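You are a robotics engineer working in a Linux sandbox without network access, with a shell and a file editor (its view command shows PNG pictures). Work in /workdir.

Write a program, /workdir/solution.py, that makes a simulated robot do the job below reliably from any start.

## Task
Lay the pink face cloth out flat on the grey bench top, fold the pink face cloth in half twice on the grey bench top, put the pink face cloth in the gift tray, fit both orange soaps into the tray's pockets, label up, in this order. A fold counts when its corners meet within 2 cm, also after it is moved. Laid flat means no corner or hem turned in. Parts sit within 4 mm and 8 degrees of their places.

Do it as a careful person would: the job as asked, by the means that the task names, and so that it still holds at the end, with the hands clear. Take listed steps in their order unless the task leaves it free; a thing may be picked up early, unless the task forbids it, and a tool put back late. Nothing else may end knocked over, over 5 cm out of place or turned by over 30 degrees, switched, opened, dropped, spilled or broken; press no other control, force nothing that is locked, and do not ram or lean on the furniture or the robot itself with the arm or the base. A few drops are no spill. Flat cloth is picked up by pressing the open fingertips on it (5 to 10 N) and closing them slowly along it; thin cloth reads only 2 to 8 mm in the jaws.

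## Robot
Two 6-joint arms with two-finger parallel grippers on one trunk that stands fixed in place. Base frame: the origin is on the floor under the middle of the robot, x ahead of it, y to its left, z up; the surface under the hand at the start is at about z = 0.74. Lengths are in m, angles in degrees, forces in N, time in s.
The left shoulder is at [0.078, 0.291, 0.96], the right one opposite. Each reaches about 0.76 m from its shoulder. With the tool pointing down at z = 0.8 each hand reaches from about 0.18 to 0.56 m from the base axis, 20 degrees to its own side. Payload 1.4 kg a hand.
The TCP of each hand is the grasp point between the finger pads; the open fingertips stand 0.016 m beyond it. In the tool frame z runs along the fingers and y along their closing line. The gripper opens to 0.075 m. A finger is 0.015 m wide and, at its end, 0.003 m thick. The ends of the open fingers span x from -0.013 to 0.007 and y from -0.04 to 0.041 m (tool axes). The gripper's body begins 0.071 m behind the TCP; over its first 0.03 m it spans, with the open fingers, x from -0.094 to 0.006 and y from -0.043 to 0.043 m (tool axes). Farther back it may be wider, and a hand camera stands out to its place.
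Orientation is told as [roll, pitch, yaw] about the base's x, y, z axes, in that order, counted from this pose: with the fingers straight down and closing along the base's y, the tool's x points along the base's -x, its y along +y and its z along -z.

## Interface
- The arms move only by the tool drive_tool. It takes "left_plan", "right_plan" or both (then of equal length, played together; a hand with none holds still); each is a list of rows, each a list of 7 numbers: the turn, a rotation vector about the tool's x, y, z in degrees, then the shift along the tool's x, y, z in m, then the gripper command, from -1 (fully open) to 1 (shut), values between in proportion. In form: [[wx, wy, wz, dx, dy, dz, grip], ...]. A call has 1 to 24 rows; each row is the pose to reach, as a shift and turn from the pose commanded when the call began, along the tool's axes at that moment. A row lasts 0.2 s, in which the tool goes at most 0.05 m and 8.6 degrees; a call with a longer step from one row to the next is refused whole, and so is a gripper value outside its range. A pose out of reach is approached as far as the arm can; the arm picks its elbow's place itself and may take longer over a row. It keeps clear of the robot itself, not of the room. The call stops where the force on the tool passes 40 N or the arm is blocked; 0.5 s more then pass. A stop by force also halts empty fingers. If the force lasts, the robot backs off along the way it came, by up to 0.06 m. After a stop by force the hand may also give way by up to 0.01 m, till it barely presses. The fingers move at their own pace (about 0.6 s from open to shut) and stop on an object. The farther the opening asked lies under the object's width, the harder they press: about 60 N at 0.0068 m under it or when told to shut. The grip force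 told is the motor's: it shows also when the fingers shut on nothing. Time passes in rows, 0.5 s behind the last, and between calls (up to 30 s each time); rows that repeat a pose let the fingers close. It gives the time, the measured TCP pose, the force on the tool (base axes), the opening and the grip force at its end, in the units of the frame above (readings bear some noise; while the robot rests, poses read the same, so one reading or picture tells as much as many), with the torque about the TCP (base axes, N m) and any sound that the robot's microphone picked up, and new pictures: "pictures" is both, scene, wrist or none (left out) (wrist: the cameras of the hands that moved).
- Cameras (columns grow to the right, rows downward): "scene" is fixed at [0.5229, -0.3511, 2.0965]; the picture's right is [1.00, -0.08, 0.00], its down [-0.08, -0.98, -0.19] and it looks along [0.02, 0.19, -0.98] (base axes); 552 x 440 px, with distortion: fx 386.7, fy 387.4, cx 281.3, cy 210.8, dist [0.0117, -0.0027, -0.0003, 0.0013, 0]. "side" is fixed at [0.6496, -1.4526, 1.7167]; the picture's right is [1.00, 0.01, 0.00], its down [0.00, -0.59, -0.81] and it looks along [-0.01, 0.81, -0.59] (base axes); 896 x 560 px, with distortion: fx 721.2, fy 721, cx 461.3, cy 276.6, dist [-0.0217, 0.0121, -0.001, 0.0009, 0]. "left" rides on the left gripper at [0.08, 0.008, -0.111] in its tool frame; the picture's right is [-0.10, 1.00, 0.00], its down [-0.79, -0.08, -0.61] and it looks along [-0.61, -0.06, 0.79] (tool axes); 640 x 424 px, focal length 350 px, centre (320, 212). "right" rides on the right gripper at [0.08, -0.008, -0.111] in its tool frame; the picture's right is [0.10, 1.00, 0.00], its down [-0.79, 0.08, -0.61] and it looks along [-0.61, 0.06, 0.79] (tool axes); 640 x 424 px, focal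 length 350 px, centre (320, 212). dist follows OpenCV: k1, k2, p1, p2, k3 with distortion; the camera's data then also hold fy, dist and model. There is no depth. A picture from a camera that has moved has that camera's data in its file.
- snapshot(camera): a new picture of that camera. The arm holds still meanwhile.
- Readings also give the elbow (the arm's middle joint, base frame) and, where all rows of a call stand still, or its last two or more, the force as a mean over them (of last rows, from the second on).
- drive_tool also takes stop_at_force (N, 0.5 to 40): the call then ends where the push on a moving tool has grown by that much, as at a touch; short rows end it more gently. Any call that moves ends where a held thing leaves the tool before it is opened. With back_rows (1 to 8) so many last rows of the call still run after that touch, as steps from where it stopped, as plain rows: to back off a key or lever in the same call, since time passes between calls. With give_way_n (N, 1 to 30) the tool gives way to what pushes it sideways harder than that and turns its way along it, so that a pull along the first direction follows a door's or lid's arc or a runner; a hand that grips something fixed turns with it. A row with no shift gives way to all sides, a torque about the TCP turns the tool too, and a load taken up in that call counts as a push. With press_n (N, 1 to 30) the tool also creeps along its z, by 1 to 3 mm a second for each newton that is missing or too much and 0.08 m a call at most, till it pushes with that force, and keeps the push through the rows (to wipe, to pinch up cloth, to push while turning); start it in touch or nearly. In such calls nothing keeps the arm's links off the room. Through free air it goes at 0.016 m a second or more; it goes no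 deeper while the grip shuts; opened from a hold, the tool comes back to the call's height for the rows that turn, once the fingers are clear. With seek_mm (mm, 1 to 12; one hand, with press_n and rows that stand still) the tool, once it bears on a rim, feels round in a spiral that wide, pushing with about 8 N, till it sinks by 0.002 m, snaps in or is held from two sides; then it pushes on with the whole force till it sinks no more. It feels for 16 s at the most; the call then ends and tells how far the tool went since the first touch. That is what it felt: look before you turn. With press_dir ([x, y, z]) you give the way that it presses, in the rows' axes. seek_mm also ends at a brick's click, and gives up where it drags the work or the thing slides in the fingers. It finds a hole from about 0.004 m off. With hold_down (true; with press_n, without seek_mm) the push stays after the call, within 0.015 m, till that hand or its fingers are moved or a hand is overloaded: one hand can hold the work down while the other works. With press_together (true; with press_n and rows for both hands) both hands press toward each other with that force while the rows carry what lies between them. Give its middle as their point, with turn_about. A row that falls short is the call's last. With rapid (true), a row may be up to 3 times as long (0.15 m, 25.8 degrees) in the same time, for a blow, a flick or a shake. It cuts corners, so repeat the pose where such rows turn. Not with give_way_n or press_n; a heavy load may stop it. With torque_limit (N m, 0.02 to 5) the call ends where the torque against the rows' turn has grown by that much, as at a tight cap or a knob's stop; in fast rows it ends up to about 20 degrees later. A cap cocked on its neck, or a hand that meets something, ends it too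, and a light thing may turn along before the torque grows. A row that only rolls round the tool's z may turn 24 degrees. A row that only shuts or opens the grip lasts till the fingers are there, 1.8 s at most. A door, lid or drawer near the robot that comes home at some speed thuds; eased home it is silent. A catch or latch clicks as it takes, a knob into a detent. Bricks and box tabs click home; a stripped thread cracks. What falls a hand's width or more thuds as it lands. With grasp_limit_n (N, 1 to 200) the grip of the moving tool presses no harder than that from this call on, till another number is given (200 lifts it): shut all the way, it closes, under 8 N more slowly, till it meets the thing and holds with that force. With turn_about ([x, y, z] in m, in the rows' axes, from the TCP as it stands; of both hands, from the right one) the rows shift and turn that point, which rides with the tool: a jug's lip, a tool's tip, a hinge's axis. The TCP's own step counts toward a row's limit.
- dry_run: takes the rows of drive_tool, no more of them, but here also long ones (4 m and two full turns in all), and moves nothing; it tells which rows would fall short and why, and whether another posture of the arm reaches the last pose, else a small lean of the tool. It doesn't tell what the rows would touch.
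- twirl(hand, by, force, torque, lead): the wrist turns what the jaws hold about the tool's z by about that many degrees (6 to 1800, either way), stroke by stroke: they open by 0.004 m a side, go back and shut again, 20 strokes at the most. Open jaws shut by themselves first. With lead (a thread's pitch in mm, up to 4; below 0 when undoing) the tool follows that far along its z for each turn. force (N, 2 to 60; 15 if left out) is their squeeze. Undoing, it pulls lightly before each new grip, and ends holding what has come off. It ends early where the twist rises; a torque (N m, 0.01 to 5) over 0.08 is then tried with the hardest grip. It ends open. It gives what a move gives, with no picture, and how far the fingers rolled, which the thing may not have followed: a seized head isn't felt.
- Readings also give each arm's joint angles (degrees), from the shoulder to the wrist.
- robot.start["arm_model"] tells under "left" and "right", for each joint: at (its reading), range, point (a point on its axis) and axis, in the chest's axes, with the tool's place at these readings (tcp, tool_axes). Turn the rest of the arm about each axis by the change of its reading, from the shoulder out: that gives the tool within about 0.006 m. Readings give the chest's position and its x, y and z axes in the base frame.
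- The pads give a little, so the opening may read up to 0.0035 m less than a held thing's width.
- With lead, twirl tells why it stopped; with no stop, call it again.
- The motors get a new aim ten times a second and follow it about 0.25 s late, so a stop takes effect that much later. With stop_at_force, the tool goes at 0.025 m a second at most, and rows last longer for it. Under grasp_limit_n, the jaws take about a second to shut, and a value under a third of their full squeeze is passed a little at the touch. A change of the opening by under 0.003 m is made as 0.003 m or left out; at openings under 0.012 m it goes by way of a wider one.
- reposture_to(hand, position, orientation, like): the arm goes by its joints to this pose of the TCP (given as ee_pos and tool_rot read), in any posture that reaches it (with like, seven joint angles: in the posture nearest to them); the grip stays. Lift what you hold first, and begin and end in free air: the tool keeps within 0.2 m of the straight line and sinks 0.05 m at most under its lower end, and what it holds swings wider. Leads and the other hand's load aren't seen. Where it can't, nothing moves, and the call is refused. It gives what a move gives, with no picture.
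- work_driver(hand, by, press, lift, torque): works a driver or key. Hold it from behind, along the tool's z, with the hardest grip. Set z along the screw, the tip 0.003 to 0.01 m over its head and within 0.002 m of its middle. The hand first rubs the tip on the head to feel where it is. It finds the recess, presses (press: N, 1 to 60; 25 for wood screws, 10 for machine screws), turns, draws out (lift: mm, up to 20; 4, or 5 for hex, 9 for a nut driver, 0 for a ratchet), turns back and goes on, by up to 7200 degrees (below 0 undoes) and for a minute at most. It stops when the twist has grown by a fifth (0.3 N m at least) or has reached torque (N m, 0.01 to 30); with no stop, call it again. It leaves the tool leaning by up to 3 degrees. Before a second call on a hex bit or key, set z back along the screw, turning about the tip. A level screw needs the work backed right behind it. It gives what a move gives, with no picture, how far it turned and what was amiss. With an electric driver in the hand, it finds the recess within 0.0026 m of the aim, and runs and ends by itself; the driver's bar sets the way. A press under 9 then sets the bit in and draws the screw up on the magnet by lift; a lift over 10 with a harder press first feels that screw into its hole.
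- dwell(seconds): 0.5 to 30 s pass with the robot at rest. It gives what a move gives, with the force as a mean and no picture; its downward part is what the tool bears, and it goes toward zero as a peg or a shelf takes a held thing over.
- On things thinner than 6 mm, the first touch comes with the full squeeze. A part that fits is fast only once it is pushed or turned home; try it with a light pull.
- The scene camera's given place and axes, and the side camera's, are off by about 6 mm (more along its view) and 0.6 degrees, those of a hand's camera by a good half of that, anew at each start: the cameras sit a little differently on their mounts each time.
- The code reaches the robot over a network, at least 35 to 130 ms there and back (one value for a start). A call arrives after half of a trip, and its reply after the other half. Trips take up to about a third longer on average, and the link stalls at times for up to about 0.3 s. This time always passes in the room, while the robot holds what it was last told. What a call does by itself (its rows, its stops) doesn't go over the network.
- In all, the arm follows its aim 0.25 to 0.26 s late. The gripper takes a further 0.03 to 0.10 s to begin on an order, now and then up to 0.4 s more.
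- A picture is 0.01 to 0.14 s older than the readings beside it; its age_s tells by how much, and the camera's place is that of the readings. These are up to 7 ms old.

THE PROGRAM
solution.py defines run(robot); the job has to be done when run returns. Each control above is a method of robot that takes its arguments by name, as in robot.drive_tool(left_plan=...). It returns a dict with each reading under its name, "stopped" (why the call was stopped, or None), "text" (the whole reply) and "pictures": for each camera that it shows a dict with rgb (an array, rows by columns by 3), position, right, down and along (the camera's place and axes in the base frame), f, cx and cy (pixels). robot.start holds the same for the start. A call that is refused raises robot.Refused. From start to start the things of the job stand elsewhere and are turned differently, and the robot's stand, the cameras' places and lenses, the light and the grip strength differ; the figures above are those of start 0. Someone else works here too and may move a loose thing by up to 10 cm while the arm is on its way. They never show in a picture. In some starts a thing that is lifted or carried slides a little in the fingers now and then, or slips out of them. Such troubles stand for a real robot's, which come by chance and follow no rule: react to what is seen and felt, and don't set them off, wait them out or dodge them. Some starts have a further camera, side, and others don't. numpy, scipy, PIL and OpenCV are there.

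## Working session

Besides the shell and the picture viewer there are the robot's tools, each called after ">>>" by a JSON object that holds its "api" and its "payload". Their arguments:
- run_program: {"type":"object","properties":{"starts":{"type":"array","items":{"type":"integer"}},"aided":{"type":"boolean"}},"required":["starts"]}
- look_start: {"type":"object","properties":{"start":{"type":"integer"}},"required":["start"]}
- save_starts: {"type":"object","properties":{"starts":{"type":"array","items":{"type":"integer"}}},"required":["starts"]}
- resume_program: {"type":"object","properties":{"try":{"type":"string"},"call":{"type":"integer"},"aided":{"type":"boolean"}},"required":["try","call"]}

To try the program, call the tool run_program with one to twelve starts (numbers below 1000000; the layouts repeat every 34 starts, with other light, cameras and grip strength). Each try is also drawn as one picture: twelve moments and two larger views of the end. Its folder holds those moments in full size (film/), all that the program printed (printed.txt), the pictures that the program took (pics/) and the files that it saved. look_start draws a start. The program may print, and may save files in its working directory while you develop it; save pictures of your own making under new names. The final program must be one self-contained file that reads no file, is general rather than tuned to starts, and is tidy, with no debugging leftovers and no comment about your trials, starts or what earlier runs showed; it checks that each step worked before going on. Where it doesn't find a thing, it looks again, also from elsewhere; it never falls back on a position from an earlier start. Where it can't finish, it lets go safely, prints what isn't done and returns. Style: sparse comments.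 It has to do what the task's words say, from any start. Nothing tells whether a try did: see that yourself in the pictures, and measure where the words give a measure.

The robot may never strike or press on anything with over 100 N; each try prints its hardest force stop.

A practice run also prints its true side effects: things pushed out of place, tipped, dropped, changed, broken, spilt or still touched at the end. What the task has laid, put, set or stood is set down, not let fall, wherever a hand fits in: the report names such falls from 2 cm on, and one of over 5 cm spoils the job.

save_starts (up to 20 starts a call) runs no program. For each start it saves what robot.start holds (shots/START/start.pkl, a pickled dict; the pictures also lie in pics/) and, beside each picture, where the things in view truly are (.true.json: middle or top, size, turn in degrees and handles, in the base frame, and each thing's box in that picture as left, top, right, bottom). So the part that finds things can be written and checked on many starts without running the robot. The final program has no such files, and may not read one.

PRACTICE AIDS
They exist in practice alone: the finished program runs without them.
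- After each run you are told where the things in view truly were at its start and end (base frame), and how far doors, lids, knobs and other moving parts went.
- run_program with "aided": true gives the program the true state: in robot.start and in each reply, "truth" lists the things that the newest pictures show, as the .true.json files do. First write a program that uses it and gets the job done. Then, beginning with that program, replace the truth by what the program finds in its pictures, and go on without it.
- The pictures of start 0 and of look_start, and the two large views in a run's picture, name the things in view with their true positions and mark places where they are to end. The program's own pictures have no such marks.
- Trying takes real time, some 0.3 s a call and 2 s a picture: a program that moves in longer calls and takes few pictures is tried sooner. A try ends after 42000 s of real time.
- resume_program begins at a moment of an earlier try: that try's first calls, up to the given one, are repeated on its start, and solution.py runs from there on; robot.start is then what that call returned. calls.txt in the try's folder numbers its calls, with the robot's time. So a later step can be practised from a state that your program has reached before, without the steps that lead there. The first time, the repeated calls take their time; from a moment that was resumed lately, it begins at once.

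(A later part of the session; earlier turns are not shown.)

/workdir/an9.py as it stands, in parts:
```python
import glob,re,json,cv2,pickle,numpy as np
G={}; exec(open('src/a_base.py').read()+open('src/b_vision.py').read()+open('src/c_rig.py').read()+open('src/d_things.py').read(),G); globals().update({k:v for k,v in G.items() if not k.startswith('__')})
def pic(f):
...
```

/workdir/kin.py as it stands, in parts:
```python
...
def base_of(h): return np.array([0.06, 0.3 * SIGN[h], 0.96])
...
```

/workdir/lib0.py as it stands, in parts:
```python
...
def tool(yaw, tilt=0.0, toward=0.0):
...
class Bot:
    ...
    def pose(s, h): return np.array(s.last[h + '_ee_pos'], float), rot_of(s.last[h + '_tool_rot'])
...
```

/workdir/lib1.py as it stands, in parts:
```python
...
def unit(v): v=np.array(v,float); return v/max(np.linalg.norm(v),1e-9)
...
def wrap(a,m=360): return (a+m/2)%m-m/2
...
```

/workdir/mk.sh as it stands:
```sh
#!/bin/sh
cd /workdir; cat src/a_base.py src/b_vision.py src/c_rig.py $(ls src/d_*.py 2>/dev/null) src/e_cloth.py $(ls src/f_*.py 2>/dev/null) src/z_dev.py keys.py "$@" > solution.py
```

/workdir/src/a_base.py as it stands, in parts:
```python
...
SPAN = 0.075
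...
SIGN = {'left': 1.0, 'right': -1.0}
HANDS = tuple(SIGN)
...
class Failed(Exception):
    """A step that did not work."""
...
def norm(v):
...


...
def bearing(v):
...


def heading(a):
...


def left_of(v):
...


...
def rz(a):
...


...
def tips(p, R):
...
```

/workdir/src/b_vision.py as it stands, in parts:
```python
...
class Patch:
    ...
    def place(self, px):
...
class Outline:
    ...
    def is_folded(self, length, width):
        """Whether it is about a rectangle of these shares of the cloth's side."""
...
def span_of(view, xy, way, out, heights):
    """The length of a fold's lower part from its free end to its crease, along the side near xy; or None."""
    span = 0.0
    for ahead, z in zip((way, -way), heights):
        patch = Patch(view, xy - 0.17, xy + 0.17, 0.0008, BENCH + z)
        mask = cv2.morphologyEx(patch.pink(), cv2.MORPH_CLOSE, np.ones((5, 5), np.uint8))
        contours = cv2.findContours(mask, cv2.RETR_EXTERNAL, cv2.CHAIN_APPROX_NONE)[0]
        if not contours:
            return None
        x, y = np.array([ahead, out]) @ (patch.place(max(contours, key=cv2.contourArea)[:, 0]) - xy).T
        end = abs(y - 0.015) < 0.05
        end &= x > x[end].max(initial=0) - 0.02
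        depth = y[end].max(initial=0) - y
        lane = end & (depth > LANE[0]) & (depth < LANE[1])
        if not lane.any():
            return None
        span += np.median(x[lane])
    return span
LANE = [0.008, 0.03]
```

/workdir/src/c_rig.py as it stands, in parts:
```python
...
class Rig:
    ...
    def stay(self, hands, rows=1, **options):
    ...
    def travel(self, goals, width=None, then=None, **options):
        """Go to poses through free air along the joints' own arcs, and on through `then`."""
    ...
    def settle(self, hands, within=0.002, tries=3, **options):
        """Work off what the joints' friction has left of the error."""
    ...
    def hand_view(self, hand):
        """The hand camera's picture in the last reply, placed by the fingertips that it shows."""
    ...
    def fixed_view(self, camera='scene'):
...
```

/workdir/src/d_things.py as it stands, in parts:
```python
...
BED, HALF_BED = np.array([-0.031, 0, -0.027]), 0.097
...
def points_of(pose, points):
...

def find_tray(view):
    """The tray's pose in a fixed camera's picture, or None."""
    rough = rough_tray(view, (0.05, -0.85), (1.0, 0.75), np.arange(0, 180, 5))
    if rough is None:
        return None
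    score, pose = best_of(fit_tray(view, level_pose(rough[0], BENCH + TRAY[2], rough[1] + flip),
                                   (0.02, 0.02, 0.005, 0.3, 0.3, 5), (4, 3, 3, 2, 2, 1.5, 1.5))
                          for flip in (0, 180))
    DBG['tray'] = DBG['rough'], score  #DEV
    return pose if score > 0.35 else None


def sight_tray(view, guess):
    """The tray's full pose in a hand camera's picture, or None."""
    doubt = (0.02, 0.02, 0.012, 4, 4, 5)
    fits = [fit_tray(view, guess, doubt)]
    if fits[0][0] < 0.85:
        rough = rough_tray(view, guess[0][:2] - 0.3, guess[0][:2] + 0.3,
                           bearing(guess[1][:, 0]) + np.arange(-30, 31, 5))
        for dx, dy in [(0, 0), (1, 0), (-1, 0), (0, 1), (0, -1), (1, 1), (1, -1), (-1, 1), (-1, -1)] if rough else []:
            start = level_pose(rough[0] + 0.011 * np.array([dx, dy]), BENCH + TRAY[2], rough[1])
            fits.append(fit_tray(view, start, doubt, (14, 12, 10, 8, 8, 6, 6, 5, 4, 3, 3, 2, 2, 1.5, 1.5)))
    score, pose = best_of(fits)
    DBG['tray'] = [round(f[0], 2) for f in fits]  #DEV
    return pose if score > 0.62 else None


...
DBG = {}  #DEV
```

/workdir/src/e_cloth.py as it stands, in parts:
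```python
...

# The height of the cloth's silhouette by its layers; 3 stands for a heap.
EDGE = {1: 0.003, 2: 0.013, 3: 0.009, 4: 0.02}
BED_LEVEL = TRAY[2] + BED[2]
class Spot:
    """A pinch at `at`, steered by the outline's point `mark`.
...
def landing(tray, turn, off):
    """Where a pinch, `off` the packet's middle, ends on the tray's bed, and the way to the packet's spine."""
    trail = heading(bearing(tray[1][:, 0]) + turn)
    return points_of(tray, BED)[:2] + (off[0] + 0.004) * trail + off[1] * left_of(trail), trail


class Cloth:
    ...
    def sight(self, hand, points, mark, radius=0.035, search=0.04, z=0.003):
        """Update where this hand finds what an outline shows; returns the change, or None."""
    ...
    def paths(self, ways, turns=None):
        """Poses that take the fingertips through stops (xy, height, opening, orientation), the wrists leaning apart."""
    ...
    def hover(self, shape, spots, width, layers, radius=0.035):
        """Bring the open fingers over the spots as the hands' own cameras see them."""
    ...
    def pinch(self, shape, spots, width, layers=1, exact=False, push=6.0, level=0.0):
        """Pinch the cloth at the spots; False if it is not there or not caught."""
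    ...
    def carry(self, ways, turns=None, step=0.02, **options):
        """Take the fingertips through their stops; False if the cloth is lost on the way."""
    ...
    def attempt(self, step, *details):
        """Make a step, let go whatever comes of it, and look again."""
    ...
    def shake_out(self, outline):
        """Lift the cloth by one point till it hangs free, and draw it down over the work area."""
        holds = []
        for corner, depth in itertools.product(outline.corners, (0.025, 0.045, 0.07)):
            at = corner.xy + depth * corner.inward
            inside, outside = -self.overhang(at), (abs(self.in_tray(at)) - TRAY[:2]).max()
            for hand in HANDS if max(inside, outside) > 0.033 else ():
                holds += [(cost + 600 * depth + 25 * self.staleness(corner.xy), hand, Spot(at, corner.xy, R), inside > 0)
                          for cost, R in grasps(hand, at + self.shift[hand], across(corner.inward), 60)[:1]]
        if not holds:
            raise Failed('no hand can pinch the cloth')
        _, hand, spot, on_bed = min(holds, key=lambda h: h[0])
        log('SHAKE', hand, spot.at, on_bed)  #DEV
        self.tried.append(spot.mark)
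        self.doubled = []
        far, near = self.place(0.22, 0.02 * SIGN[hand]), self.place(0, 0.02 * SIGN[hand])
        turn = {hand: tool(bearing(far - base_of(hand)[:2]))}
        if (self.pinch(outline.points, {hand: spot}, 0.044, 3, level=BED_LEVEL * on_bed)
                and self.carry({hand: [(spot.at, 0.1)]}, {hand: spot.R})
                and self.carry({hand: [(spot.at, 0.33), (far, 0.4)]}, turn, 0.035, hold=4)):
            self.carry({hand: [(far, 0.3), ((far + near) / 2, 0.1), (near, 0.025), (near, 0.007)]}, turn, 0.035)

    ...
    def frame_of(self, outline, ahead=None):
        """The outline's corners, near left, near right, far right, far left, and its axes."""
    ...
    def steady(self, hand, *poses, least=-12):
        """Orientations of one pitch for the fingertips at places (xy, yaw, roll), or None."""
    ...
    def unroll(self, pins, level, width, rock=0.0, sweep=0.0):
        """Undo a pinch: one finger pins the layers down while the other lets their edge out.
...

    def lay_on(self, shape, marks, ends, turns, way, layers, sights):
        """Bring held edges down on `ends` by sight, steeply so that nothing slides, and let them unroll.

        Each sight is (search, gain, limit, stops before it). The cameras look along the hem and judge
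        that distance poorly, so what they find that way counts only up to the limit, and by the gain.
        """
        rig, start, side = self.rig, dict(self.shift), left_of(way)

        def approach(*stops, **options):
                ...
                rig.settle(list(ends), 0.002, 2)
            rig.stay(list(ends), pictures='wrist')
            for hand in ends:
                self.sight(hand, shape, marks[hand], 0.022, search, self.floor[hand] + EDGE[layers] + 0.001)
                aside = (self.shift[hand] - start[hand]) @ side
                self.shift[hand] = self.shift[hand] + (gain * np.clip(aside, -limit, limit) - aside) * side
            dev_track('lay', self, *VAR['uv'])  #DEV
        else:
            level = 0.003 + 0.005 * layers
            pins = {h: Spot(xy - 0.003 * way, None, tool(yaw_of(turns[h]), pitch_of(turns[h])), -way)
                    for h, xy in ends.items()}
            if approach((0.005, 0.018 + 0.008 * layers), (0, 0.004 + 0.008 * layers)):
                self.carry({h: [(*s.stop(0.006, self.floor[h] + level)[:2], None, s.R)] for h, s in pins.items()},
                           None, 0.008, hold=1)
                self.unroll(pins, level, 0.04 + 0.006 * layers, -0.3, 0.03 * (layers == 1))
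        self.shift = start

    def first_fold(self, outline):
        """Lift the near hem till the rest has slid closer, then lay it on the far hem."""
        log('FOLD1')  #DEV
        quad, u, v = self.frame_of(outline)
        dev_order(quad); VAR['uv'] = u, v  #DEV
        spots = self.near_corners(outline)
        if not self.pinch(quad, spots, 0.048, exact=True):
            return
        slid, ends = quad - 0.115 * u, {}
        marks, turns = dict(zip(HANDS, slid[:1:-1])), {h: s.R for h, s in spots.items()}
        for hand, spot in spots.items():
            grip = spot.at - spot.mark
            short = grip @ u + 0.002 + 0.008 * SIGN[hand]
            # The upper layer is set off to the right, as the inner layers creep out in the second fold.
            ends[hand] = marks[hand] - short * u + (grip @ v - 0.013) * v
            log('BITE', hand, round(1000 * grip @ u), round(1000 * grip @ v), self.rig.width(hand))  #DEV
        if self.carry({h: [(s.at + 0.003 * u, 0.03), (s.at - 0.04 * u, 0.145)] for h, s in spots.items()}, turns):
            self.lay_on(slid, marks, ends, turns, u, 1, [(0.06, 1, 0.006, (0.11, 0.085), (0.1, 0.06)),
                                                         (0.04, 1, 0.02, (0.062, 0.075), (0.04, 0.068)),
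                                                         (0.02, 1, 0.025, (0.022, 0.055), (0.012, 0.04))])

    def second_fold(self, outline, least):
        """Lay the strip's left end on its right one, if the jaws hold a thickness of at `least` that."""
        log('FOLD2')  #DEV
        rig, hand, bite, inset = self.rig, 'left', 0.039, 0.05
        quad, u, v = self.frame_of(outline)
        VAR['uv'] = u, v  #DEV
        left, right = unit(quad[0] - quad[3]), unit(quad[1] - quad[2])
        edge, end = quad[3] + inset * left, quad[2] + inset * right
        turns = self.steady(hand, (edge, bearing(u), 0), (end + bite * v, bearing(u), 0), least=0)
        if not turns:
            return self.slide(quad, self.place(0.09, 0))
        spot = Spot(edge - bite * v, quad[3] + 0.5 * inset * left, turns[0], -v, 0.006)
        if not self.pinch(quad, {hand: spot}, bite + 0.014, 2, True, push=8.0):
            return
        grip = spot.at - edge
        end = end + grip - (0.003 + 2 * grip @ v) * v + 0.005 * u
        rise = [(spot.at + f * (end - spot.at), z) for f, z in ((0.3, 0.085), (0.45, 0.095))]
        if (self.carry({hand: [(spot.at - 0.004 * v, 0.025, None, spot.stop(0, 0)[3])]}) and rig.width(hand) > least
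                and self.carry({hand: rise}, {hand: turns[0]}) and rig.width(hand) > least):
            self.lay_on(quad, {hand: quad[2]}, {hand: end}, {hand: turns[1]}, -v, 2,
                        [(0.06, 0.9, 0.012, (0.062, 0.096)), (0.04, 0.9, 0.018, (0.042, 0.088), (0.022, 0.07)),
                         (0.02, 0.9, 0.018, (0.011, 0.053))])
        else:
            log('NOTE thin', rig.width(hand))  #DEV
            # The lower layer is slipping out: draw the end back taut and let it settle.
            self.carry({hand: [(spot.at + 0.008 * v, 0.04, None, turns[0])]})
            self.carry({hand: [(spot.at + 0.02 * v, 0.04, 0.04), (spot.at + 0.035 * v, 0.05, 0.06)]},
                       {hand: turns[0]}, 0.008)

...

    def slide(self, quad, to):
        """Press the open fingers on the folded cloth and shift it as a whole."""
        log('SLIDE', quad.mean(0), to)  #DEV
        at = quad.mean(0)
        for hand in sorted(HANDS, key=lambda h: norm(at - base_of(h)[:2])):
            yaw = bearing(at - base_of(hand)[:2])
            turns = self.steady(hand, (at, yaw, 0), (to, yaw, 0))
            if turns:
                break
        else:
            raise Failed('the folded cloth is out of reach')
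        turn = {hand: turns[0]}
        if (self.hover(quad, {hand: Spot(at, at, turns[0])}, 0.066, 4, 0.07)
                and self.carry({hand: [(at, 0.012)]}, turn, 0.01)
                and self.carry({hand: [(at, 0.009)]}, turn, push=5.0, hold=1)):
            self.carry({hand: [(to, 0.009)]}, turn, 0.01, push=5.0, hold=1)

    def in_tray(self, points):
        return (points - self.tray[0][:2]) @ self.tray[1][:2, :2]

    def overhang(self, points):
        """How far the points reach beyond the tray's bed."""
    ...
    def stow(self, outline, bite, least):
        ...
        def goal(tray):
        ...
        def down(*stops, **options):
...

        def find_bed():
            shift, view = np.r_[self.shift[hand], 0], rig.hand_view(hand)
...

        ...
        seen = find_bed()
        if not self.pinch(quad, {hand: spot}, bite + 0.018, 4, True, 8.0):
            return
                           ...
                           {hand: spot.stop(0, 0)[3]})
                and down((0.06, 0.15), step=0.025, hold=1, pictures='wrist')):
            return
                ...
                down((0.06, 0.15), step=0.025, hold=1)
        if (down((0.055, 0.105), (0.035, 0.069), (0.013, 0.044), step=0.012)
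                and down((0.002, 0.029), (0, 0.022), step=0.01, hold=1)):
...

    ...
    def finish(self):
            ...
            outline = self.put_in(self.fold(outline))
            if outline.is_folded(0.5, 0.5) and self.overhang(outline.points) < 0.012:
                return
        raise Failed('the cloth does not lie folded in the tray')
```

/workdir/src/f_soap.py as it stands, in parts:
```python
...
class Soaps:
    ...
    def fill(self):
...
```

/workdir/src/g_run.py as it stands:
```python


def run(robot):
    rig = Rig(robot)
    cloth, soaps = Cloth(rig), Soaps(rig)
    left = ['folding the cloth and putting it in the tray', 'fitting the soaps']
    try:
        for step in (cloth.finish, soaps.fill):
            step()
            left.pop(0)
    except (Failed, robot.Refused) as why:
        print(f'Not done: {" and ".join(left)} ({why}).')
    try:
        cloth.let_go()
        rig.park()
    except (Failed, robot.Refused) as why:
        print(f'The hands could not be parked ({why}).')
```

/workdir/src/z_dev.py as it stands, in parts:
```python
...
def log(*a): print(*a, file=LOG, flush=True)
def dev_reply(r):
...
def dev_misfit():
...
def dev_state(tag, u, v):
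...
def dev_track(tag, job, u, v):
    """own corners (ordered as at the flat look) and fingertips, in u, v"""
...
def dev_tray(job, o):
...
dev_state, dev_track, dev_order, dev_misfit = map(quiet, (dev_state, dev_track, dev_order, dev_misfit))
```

```bash
cd /workdir; python3 - <<'E'
s=open('src/b_vision.py').read()
s=s.replace("(depth > LANE[0]) & (depth < LANE[1])","(depth > 0.025) & (depth < 0.06)").replace("LANE = [0.008, 0.03]\n","")
open('src/b_vision.py','w').write(s)
s=open('src/d_things.py').read()
s=s.replace('''def sight_tray(view, guess):''','''def sight_tray(view, guess, least=0.62):''').replace("return pose if score > 0.62 else None","return pose if score > least else None")
s=s.replace('''def find_tray(view):''','''def find_tray(view, least=0.35):''').replace("return pose if score > 0.35 else None","return pose if score > least else None")
open('src/d_things.py','w').write(s)
s=open('src/e_cloth.py').read()
def rep(a,b):
    global s
    assert s.count(a)==1,(s.count(a),a); s=s.replace(a,b)
rep("(off[0] + 0.004) * trail + off[1] * left_of(trail), trail","(off[0] + 0.002) * trail + (off[1] + 0.017) * left_of(trail), trail")
a=s.index("    def lay_on(self"); b=s.index("        else:\n            level = 0.003 + 0.005 * layers")
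s=s[:a]+'''    def crease_lag(self, hands, way, layers, span):
        """By how much the fold's lower part is still longer than `span`, as the hands see it; or None."""
        spans = []
        for hand in hands:
            out = left_of(way) * SIGN[hand]
            heights = self.floor[hand] + np.array([0.001 + 0.004 * layers, 0.011 * layers])
            spans.append(span_of(self.rig.hand_view(hand), tips(*self.rig.pose(hand))[:2], way, out, heights))
        log('  SPAN', [s and round(1000 * s, 1) for s in spans], span)  #DEV
        return None if None in spans or abs(np.mean(spans) - span) > 0.025 else np.mean(spans) - span

    def lay_on(self, shape, marks, ends, turns, way, layers, stages):
        """Bring held edges down on `ends` by sight, steeply so that nothing slides, and let them unroll.

        Each stage is (stops, search, limit, span, gain). The cameras look along the hem and judge that
        distance poorly, so it counts only up to the limit. The crease is steered to `span` from the far edge.
        """
        rig, start, side, ends = self.rig, dict(self.shift), left_of(way), dict(ends)

        def approach(*stops, **options):
            return self.carry({h: [(xy - x * way, self.floor[h] + z) for x, z in stops] for h, xy in ends.items()},
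                              turns, 0.015, hold=1, **options)

        for stops, search, limit, span, gain in stages:
            if not approach(*stops):
                break
            if search < 0.03:
                rig.settle(list(ends), 0.002, 2)
            rig.stay(list(ends), pictures='wrist')
            before = dict(self.shift)
            for hand in ends:
                self.sight(hand, shape, marks[hand], 0.022, search, self.floor[hand] + EDGE[layers] + 0.001)
                aside = (self.shift[hand] - start[hand]) @ side
                self.shift[hand] = self.shift[hand] + (0.95 * np.clip(aside, -limit, limit) - aside) * side
            lag = self.crease_lag(ends, way, layers, span) if gain else None
            if lag is not None:
                moved = np.mean([self.shift[h] - before[h] for h in ends], 0) @ way
                ends = {h: xy + (gain * lag - moved) * way for h, xy in ends.items()}
            dev_track('lay', self, *VAR['uv'])  #DEV
'''+s[b:]
rep('''            short = grip @ u + 0.002 + 0.008 * SIGN[hand]''','''            short = grip @ u + 0.011 + 0.008 * SIGN[hand]''')
rep("(grip @ v - 0.013) * v","(grip @ v - 0.015) * v")
rep('''            self.lay_on(slid, marks, ends, turns, u, 1, [(0.06, 1, 0.006, (0.11, 0.085), (0.1, 0.06)),
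                                                         (0.04, 1, 0.02, (0.062, 0.075), (0.04, 0.068)),
                                                         (0.02, 1, 0.025, (0.022, 0.055), (0.012, 0.04))])''',
'''            self.lay_on(slid, marks, ends, turns, u, 1, [([(0.101, 0.085), (0.091, 0.06)], 0.06, 0.006, None, 0),
                                                         ([(0.062, 0.075), (0.04, 0.068)], 0.04, 0.02, 0.1375, 1.3),
                                                         ([(0.04, 0.068)], 0.03, 0.025, 0.1364, 1.2),
                                                         ([(0.022, 0.055), (0.012, 0.04)], 0.02, 0.025, 0.129, 0.3)])''')
rep("end = end + grip - (0.003 + 2 * grip @ v) * v + 0.005 * u","end = end + grip + (0.004 - 2 * grip @ v) * v + 0.001 * u")
rep('''                        [(0.06, 0.9, 0.012, (0.062, 0.096)), (0.04, 0.9, 0.018, (0.042, 0.088), (0.022, 0.07)),
                         (0.02, 0.9, 0.018, (0.011, 0.053))])''',
'''                        [([(0.062, 0.096)], 0.06, 0.012, None, 0),
                         ([(0.042, 0.088), (0.022, 0.07)], 0.04, 0.018, 0.139, 0.9),
                         ([(0.011, 0.053)], 0.02, 0.018, 0.135, 1.0)])''')
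# shake out
rep('''        far, near = self.place(0.22, 0.02 * SIGN[hand]), self.place(0, 0.02 * SIGN[hand])
        turn = {hand: tool(bearing(far - base_of(hand)[:2]))}''','''        base, near = base_of(hand)[:2], self.place(0, 0.05 * SIGN[hand] - 0.03)
        far = near + 0.22 * self.ahead
        far = base + min(norm(far - base), 0.62) * unit(far - base)
        turn = {hand: tool(bearing(far - base))}''')
# slide
a=s.index("    def slide(self"); b=s.index("    def in_tray(self")
s=s[:a]+'''    def slide(self, quad, to, spin=0.0, level=0.0):
        """Press the open fingers on the folded cloth and shift it as a whole, turning it by `spin`."""
        log('SLIDE', quad.mean(0), to, spin)  #DEV
        at = quad.mean(0)
        for hand in sorted(HANDS, key=lambda h: norm(at - base_of(h)[:2])):
            yaw = bearing(at - base_of(hand)[:2])
            turns = self.steady(hand, (at, yaw, 0), (to, yaw + spin, 0))
            if turns:
                break
        else:
            raise Failed('the folded cloth is out of reach')
        turn, z = {hand: turns[0]}, level + 0.009
        if (self.hover(quad, {hand: Spot(at, at, turns[0])}, 0.056, 4 + (level > 0), 0.07)
                and self.carry({hand: [(at, z + 0.003)]}, turn, 0.01)
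                and self.carry({hand: [(at, z)]}, turn, push=5.0, hold=1)):
            if level: return dev_jig(self, hand, at, to, z, turns)  #DEV
            self.carry({hand: [(to, z)]}, {hand: turns[1]}, 0.01, push=5.0, hold=1)

    def tuck(self, outline):
        """Slide the packet's open corner into the tray's, where the walls even out its layers."""
        quad, u, v = self.frame_of(outline, self.spine)
        trail = heading(bearing(u) + wrap(bearing(self.tray[1][:, 0]) - bearing(u), 90))
        spin = wrap(bearing(trail) - bearing(unit(quad[2] - quad[1]) - left_of(unit(quad[0] - quad[1]))))
        corner = points_of(self.tray, BED)[:2] - (HALF_BED + 0.0) * (trail + left_of(trail))
        self.slide(quad, corner - rz(math.radians(spin))[:2, :2] @ (quad[1] - quad.mean(0)), spin, BED_LEVEL)

'''+s[b:]
rep("EDGE = {1: 0.003, 2: 0.013, 3: 0.009, 4: 0.02}","EDGE = {1: 0.003, 2: 0.013, 3: 0.009, 4: 0.02, 5: 0.022}")
rep("# The height of the cloth's silhouette by its layers; 3 stands for a heap.","# The height of the cloth's silhouette by its layers; 3 stands for a heap, 5 for the packet in the tray.")
a=s.index("        def find_bed():"); b=s.index("        if not self.pinch(quad, {hand: spot}, bite + 0.018")
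s=s[:a]+'''        # The tray is sighted by the hand that is to land the packet, while its view is still free.
        end = goal(self.tray)
        above = self.paths({hand: [((end.at + points_of(self.tray, BED)[:2]) / 2, 0.13)]}, {hand: end.R})
        rig.travel({hand: above[hand][0][:2]}, 0.06, hold=1, pictures='wrist')
        shift = np.r_[self.shift[hand], 0]
        seen = sight_tray(rig.hand_view(hand), (self.tray[0] + shift, self.tray[1]), 0.8)
        log('  tray', None if seen is None else (seen[0] - self.tray[0] - shift) * 1000, DBG); DBG.clear()  #DEV
'''+s[b:]
a=s.index("                and down((0.06, 0.15), step=0.025, hold=1, pictures='wrist')):"); b=s.index("        if (down((0.055, 0.105)")
s=s[:a]+'''                and down((0.06, 0.15), step=0.025, hold=1)):
            return
        now = find_tray(rig.fixed_view(), 0.5)
        log('  tray now', None if now is None else (now[0] - self.tray[0]) * 1000, DBG); DBG.clear()  #DEV
        if now is not None and norm(now[0] - self.tray[0]) > 0.03:
            anew = goal((now[0], now[1]))
            if norm(anew.at - end.at) > 0.025:
                log('NOTE tray moved', anew.at - end.at)  #DEV
                end = anew
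                down((0.06, 0.15), step=0.025, hold=1)
'''+s[b:]
rep('''            if outline.is_folded(0.5, 0.5) and self.overhang(outline.points) < 0.012:
                return
''','''            if outline.is_folded(0.5, 0.5) and self.overhang(outline.points) < 0.012:
                outline = self.attempt(self.tuck, outline)
                dev_state('tuck', self.spine, left_of(self.spine)); dev_tray(self, outline)  #DEV
                return
''')
open('src/e_cloth.py','w').write(s)
s=open('src/z_dev.py').read()
s+='''
def dev_jig(job, hand, at, to, z, turns):
    rig, w = job.rig, job.spine; way = -(w + left_of(w)); p0 = tips(*rig.pose(hand))[:2]
    rig.stay([hand], push=5.0, pictures='wrist'); dev_state('press', w, left_of(w))
    for od in VAR['jig']:
        job.carry({hand: [(to + od * way, z)]}, {hand: turns[1]}, 0.006, push=5.0, hold=2, pictures='wrist')
        log('  JIG', od, 'told', (np.array([w, left_of(w)]) @ (to + od * way - at) * 1000).round(), 'went', (np.array([w, left_of(w)]) @ (tips(*rig.pose(hand))[:2] - p0) * 1000).round(), dev_misfit())
        dev_state('jig', w, left_of(w))
'''
open('src/z_dev.py','w').write(s)
E
cat > src/x32.py <<'E'
real_run=run
def run(robot):
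    dev_reply(robot.start); VAR['cap']=CAP
    k=int(abs(robot.start['pictures']['scene']['position'][0])*1e4)%2
    VAR['jig']=[(0,0.008,0.016),(0,0.008,0.016,0.024)][k]
    Soaps.fill=lambda self:None
    try: real_run(robot)
    except Exception: log('  | EXC',traceback.format_exc()[-600:])
    log('END',NOW[0],dev_misfit())
CAP=270
E
./mk.sh src/g_run.py src/x32.py; cat fake.py | head -80
```

```text
# dry check: kinematic robot with a painted flat cloth
import pickle,json,sys,numpy as np,cv2
G={}; exec(open('solution.py').read(),G); globals().update({k:v for k,v in G.items() if not k.startswith('__')})
import os
SEQ=eval(os.environ.get('SEQ','[0,1,2,3,4]'))
class Fake:
    class Refused(Exception): pass
    def __init__(s,n):
        s.start=pickle.load(open(f'shots/{n}/start.pkl','rb')); s.start['truth']=json.load(open(f'shots/{n}/pics/000_scene.true.json'))['things']; s.st=dict(s.start); s.looks=0
        s.polys=[None,[(.54,.28),(.30,.27),(.29,.02),(.46,.04),(.53,.15)],[(.575,.283),(.31,.283),(.31,.018),(.575,.018)],[(.47,.283),(.335,.283),(.335,.018),(.47,.018)],[(.47,.15),(.335,.15),(.335,.018),(.47,.018)],[(.415,.128),(.28,.128),(.28,-.008),(.415,-.008)]]
        v=View(s.start['pictures']['scene']); v.balance(); o=find_cloth(v); s.polys[0]=o.points; t=find_tray(v); G['find_tray']=lambda view:t
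    def paint(s,cam):
        cam=dict(cam); im=np.full(cam['rgb'].shape,150,np.uint8); P=np.array(s.polys[SEQ[min(max(s.looks-1,0),len(SEQ)-1)]]); P=np.vstack([np.linspace(a,b,30) for a,b in zip(P,np.roll(P,-1,0))])
        cv2.fillPoly(im,[np.clip(View(cam).pixels(np.c_[P,np.full(len(P),0.743)]),-5000,5000).astype(np.int32)],(220,160,162)); cam['rgb']=im; return cam
    def drive_tool(s,**k):
        s.st=dict(s.st); s.st['text']=''; s.st['pictures']={}
        for h in('left','right'):
            if h+'_plan' in k:
                rows=np.array(k[h+'_plan']); assert len(rows)<=24
                assert np.linalg.norm(np.diff(np.vstack([np.zeros(3),rows[:,3:6]]),axis=0),axis=1).max()<=(0.15 if k.get("rapid") else 0.05)
                R=Rot.from_euler('xyz',s.st[h+'_tool_rot'],degrees=True).as_matrix()@DOWN; r=rows[-1]
                p=np.array(s.st[h+'_ee_pos'])+R@r[3:6]; R=R@Rot.from_rotvec(r[:3],degrees=True).as_matrix()
                s.st[h+'_ee_pos']=list(p); s.st[h+'_tool_rot']=list(Rot.from_matrix(R@DOWN).as_euler('xyz',degrees=True))
                s.st[h+'_width']=max(float(os.environ.get("W",0.008)),(1-r[6])/2*SPAN); s.st[h+'_finger_force']=50*(r[6]>0.9)
                if k.get('pictures'):
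                    g=SIGN[h]; A=np.array([[-0.10*g,1,0],[-.79,-.08*g,-.61],[-.61,-.06*g,.79]])@R.T
                    s.st['pictures'][h]=s.paint(dict(s.start['pictures'][h],position=p+R@[0.08,0.008*g,-0.111],right=A[0],down=A[1],along=A[2]))
        s.st['time_s']+=0.2*len(rows)+0.6
        return s.st
    def reposture_to(s,hand,position,orientation):
        s.st=dict(s.st); s.st[hand+'_ee_pos']=position; s.st[hand+'_tool_rot']=orientation; return s.st
    def dry_run(s,**k):
        assert all(len(v)<=24 for v in k.values()); return dict(text='every row is in reach')
    def snapshot(s,camera):
        s.looks+=camera=='scene'; return dict(truth=s.start['truth'],text='',pictures={camera:s.paint(s.start['pictures'][camera])})
for n in map(int,sys.argv[1:]):
    f=Fake(n); G['run'](f); print(n,f.st['time_s'])
```

```bash
cd /workdir; grep -n "def tuck\|def crease_lag\|def span_of\|def dev_jig" src/*.py; sed -i "s/G\['find_tray'\]=lambda view:t/G['find_tray']=lambda view,*a:t/" fake.py; ./mk.sh src/g_run.py src/x32.py; W=0.0104 SEQ="[0,1,2,3,4,4]" python3 fake.py 4; grep EXC -A12 log.txt; grep -vE "sight|touch|carry|TR " log.txt | cut -c1-160 | head -60
```

```text
src/b_vision.py:251:def span_of(view, xy, way, out, heights):
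src/e_cloth.py:454:    def crease_lag(self, hands, way, layers, span):
src/e_cloth.py:574:    def tuck(self, outline):
src/z_dev.py:96:def dev_jig(job, hand, at, to, z, turns):
4 292.8
  | EXC Traceback (most recent call last):
  File "<string>", line 1947, in run
  File "<string>", line 1932, in run
  File "<string>", line 1615, in finish
  File "<string>", line 1603, in put_in
  File "<string>", line 1141, in attempt
TimeoutError

END 292.8  tray [0.444, -0.238] -79.0
LOOK t=3/1 area=0.51 angles=[114, 133, 108, 102] open=0.48 top=0.793 oc=[[0.624, 0.242, 0.742], [0.502, 0.247, 0.746], [0.527, 0.112, 0.743], [0.686, 0.118, 0.7
  holds [] []
PULL left [0.506 0.251] [0.28 0.27]
  pinch   t=16 l p=[0.519 0.249 0.737] e=[ -9.1   1.  -20.2] rot=[ 0. -2. -3.] F=[-0.  0. -1.] w=0.0104 ff=50
LOOK t=24/1 area=0.79 angles=[128, 84, 88, 80] open=0.48 top=0.793 oc=[[0.624, 0.242, 0.742], [0.502, 0.247, 0.746], [0.527, 0.112, 0.743], [0.686, 0.118, 0.743
  holds [23, 34] [18, 26]
LAY edge [0.29 0.27] [0.28 0.02]
  pinch   t=37 l p=[0.312 0.251 0.749] e=[-12.3   0.   -7.6] rot=[  4.  -3. -92.] F=[-0.  0. -1.] w=0.0104 ff=50
  pinch   t=37 r p=[0.304 0.02  0.74 ] e=[-11.5 -13.3 -16.4] rot=[ -4. -11.  88.] F=[ 0. -1. -1.] w=0.0104 ff=50
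NOTE doubled
LOOK t=46/2 area=1.03 angles=[88, 98, 88, 93] open=0.48 top=0.793 oc=[[0.624, 0.242, 0.742], [0.502, 0.247, 0.746], [0.527, 0.112, 0.743], [0.686, 0.118, 0.743]
FOLD1
  gauge l in=-4.8 side=7.7 level=-5.8
  gauge r in=-2.8 side=-24.0 level=-12.4
NOTE again
  gauge l in=-0.0 side=1.6 level=-5.9
  gauge r in=-0.2 side=-3.2 level=-13.3
  LEVEL l layers=1 bench=-4.3 step=0.0 trim=-4.8
  LEVEL r layers=1 bench=-10.7 step=-1.1 trim=-6.0
  pinch   t=65 l p=[0.327 0.261 0.749] e=[-14.    1.8  -7.9] rot=[  3. -14. -91.] F=[-0.  0. -1.] w=0.0104 ff=50
  pinch   t=65 r p=[0.329 0.03  0.739] e=[-11.4 -13.1 -17.9] rot=[ -2. -11.  90.] F=[ 0. -1. -1.] w=0.0104 ff=50
BITE left 36 -20 0.0104
BITE right 36 19 0.0104
  SPAN [np.float64(261.6), np.float64(242.4)] 0.1375
  SPAN [np.float64(262.4), np.float64(242.4)] 0.1364
  SPAN [np.float64(268.8), np.float64(274.4)] 0.129
LOOK t=91/3 area=0.53 angles=[95, 89, 94, 92] open=0.48 top=0.793 oc=[[0.624, 0.242, 0.742], [0.502, 0.247, 0.746], [0.527, 0.112, 0.743], [0.686, 0.118, 0.743]
ST fold1 B[-159, -7] C[-184, 128] D[-62, 124] max=225 z [3, 3, 6, 2] A [686, 123] top 53 t=91
FOLD2
  gauge l in=-2.5 side=-3.2 level=-6.6
  LEVEL l layers=2 bench=-7.6 step=1.2 trim=-5.4
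  pinch   t=105 l p=[0.4   0.257 0.74 ] e=[ -5.4   6.2 -17. ] rot=[-14.   1.  -1.] F=[-0.  0. -1.] w=0.0104 ff=50
  SPAN [np.float64(228.7)] 0.139
  SPAN [np.float64(208.0)] 0.135
LOOK t=126/3 area=0.27 angles=[96, 93, 92, 89] open=0.48 top=0.793 oc=[[0.624, 0.242, 0.742], [0.502, 0.247, 0.746], [0.527, 0.112, 0.743], [0.686, 0.118, 0.743
ST fold2 B[-6, 159] C[129, 184] D[124, 62] max=225 z [3, 3, 6, 2] A [119, -686] top 53 t=126
STOW
  plans [(16, 8, 90), (9, 8, 180), (68, 8, 270)]
  tray None {'rough': 0.14, 'tray': [0.0]}
  gauge r in=-9.4 side=7.5 level=-9.3
NOTE again
  gauge r in=-2.5 side=7.5 level=-9.9
  LEVEL r layers=4 bench=-13.8 step=4.6 trim=-3.9
  pinch   t=148 r p=[0.399 0.026 0.716] e=[-20.1 -25.2 -38.2] rot=[29. -3. -5.] F=[ 0. -1. -1.] w=0.0104 ff=50
ST held B[-6, 159] C[129, 183] D[124, 61] max=225 z [3, 3, 6, 2] A [117, -687] top 53 t=149
  tray now [0. 0. 0.] {}
ST down B[25, 157] C[162, 156] D[134, 37] max=225 z [3, 3, 6, 2] A [-17, -696] top 53 t=160
LOOK t=168/4 area=0.27 angles=[96, 93, 92, 89] open=0.48 top=0.793 oc=[[0.624, 0.242, 0.742], [0.502, 0.247, 0.746], [0.527, 0.112, 0.743], [0.686, 0.118, 0.743
ST stow B[25, 157] C[162, 156] D[134, 37] max=225 z [3, 3, 6, 2] A [-17, -696] top 53 t=168
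BED along 223.0 381.0 across -98.0 63.0 area 0.265 overhang 0.284 tray [ 0.445 -0.244]
STOW
  plans [(12, 4, 90), (5, 4, 180), (64, 4, 270)]
  tray None {'rough': 0.14, 'tray': [0.0]}
  gauge r in=-9.4 side=5.8 level=-9.1
NOTE again
  gauge r in=-2.5 side=5.8 level=-9.6
  LEVEL r layers=4 bench=-13.4 step=4.2 trim=-4.0
  pinch   t=190 r p=[0.406 0.034 0.716] e=[-17.5 -24.  -38.4] rot=[29. -1. -3.] F=[ 0. -1. -1.] w=0.0104 ff=50
ST held B[-6, 159] C[129, 183] D[124, 61] max=225 z [3, 3, 6, 2] A [117, -687] top 53 t=191
  tray now [0. 0. 0.] {}
```

```bash
cd /workdir; python3 - <<'E'
s=open('fake.py').read()
s=s.replace("G['find_tray']=lambda view,*a:t","G['find_tray']=lambda view,*a:t; s.polys.append(points_of(t,BED+np.array([[1,1,0],[-1,1,0],[-1,-1,0],[1,-1,0]])*0.068)[:,:2])")
open('fake.py','w').write(s)
s=open('src/x32.py').read()
s=s.replace("Soaps.fill=lambda self:None","fill=Soaps.fill; Soaps.fill=lambda self:fill(self) if NOW[0]<265 else None").replace("CAP=270","CAP=310")
open('src/x32.py','w').write(s)
E
./mk.sh src/g_run.py src/x32.py; W=0.0104 SEQ="[0,1,2,3,4,4,6]" python3 fake.py 4; grep EXC -A12 log.txt; sed -n '/^BED/,$p' log.txt | cut -c1-160 | head -30
```

```text
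Not done: fitting the soaps (a soap is not to be seen).
4 225.80000000000015
BED along -69.0 73.0 across -69.0 73.0 area 0.274 overhang -0.024 tray [ 0.445 -0.244]
SLIDE [ 0.437 -0.212] [ 0.472 -0.235] -0.34728877870276165
  sight right [ -2. -13.] [-13.  -1.] 0.85
  sight right [12. 18.] [-15. -14.] 0.83
  sight right [-13. -19.] [-3.  4.] 0.88
  carry   t=179 r p=[ 0.42  -0.227  0.772] e=[-0.6 -0.5 -1. ] rot=[-0.  0. 13.] F=[ 0. -1. -1.] w=0.05599875 ff=0
  carry   t=180 r p=[ 0.417 -0.228  0.759] e=[ -3.6  -1.  -11.2] rot=[ 0.  1. 13.] F=[ 0. -1. -1.] w=0.05599875 ff=0
ST press B[25, 157] C[162, 156] D[134, 37] max=225 z [3, 3, 6, 2] A [-17, -696] top 53 t=180
  carry   t=183 r p=[ 0.452 -0.25   0.758] e=[ -3.5  -0.5 -12.3] rot=[ 0.  1. 13.] F=[ 0. -1. -1.] w=0.05599875 ff=0
  JIG 0 told [-29. -30.] went [-29. -30.]  tray [0.444, -0.238] -79.0
ST jig B[25, 157] C[162, 156] D[134, 37] max=225 z [3, 3, 6, 2] A [-17, -696] top 53 t=183
  carry   t=184 r p=[ 0.461 -0.257  0.757] e=[ -3.7  -0.4 -12.8] rot=[ 0.  1. 13.] F=[ 0. -1. -1.] w=0.05599875 ff=0
  JIG 0.008 told [-37. -38.] went [-37. -38.]  tray [0.444, -0.238] -79.0
ST jig B[25, 157] C[162, 156] D[134, 37] max=225 z [3, 3, 6, 2] A [-17, -696] top 53 t=184
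  carry   t=186 r p=[ 0.471 -0.263  0.757] e=[ -3.8  -0.3 -13.3] rot=[ 0.  1. 13.] F=[ 0. -1. -1.] w=0.05599875 ff=0
  JIG 0.016 told [-45. -46.] went [-45. -46.]  tray [0.444, -0.238] -79.0
ST jig B[25, 157] C[162, 156] D[134, 37] max=225 z [3, 3, 6, 2] A [-17, -696] top 53 t=186
  carry   t=187 r p=[ 0.48  -0.269  0.756] e=[ -3.9  -0.2 -13.9] rot=[ 0.  1. 13.] F=[ 0. -1. -1.] w=0.05599875 ff=0
  JIG 0.024 told [-53. -54.] went [-52. -54.]  tray [0.444, -0.238] -79.0
ST jig B[25, 157] C[162, 156] D[134, 37] max=225 z [3, 3, 6, 2] A [-17, -696] top 53 t=187
LOOK t=191/4 area=0.27 angles=[99, 92, 83, 100] open=0.48 top=0.793 oc=[[0.624, 0.242, 0.742], [0.502, 0.247, 0.746], [0.527, 0.112, 0.743], [0.686, 0.118, 0.74
ST tuck B[25, 157] C[162, 156] D[134, 37] max=225 z [3, 3, 6, 2] A [-17, -696] top 53 t=191
BED along -69.0 73.0 across -69.0 73.0 area 0.274 overhang -0.024 tray [ 0.445 -0.244]
END 225.80000000000015  tray [0.444, -0.238] -79.0
```

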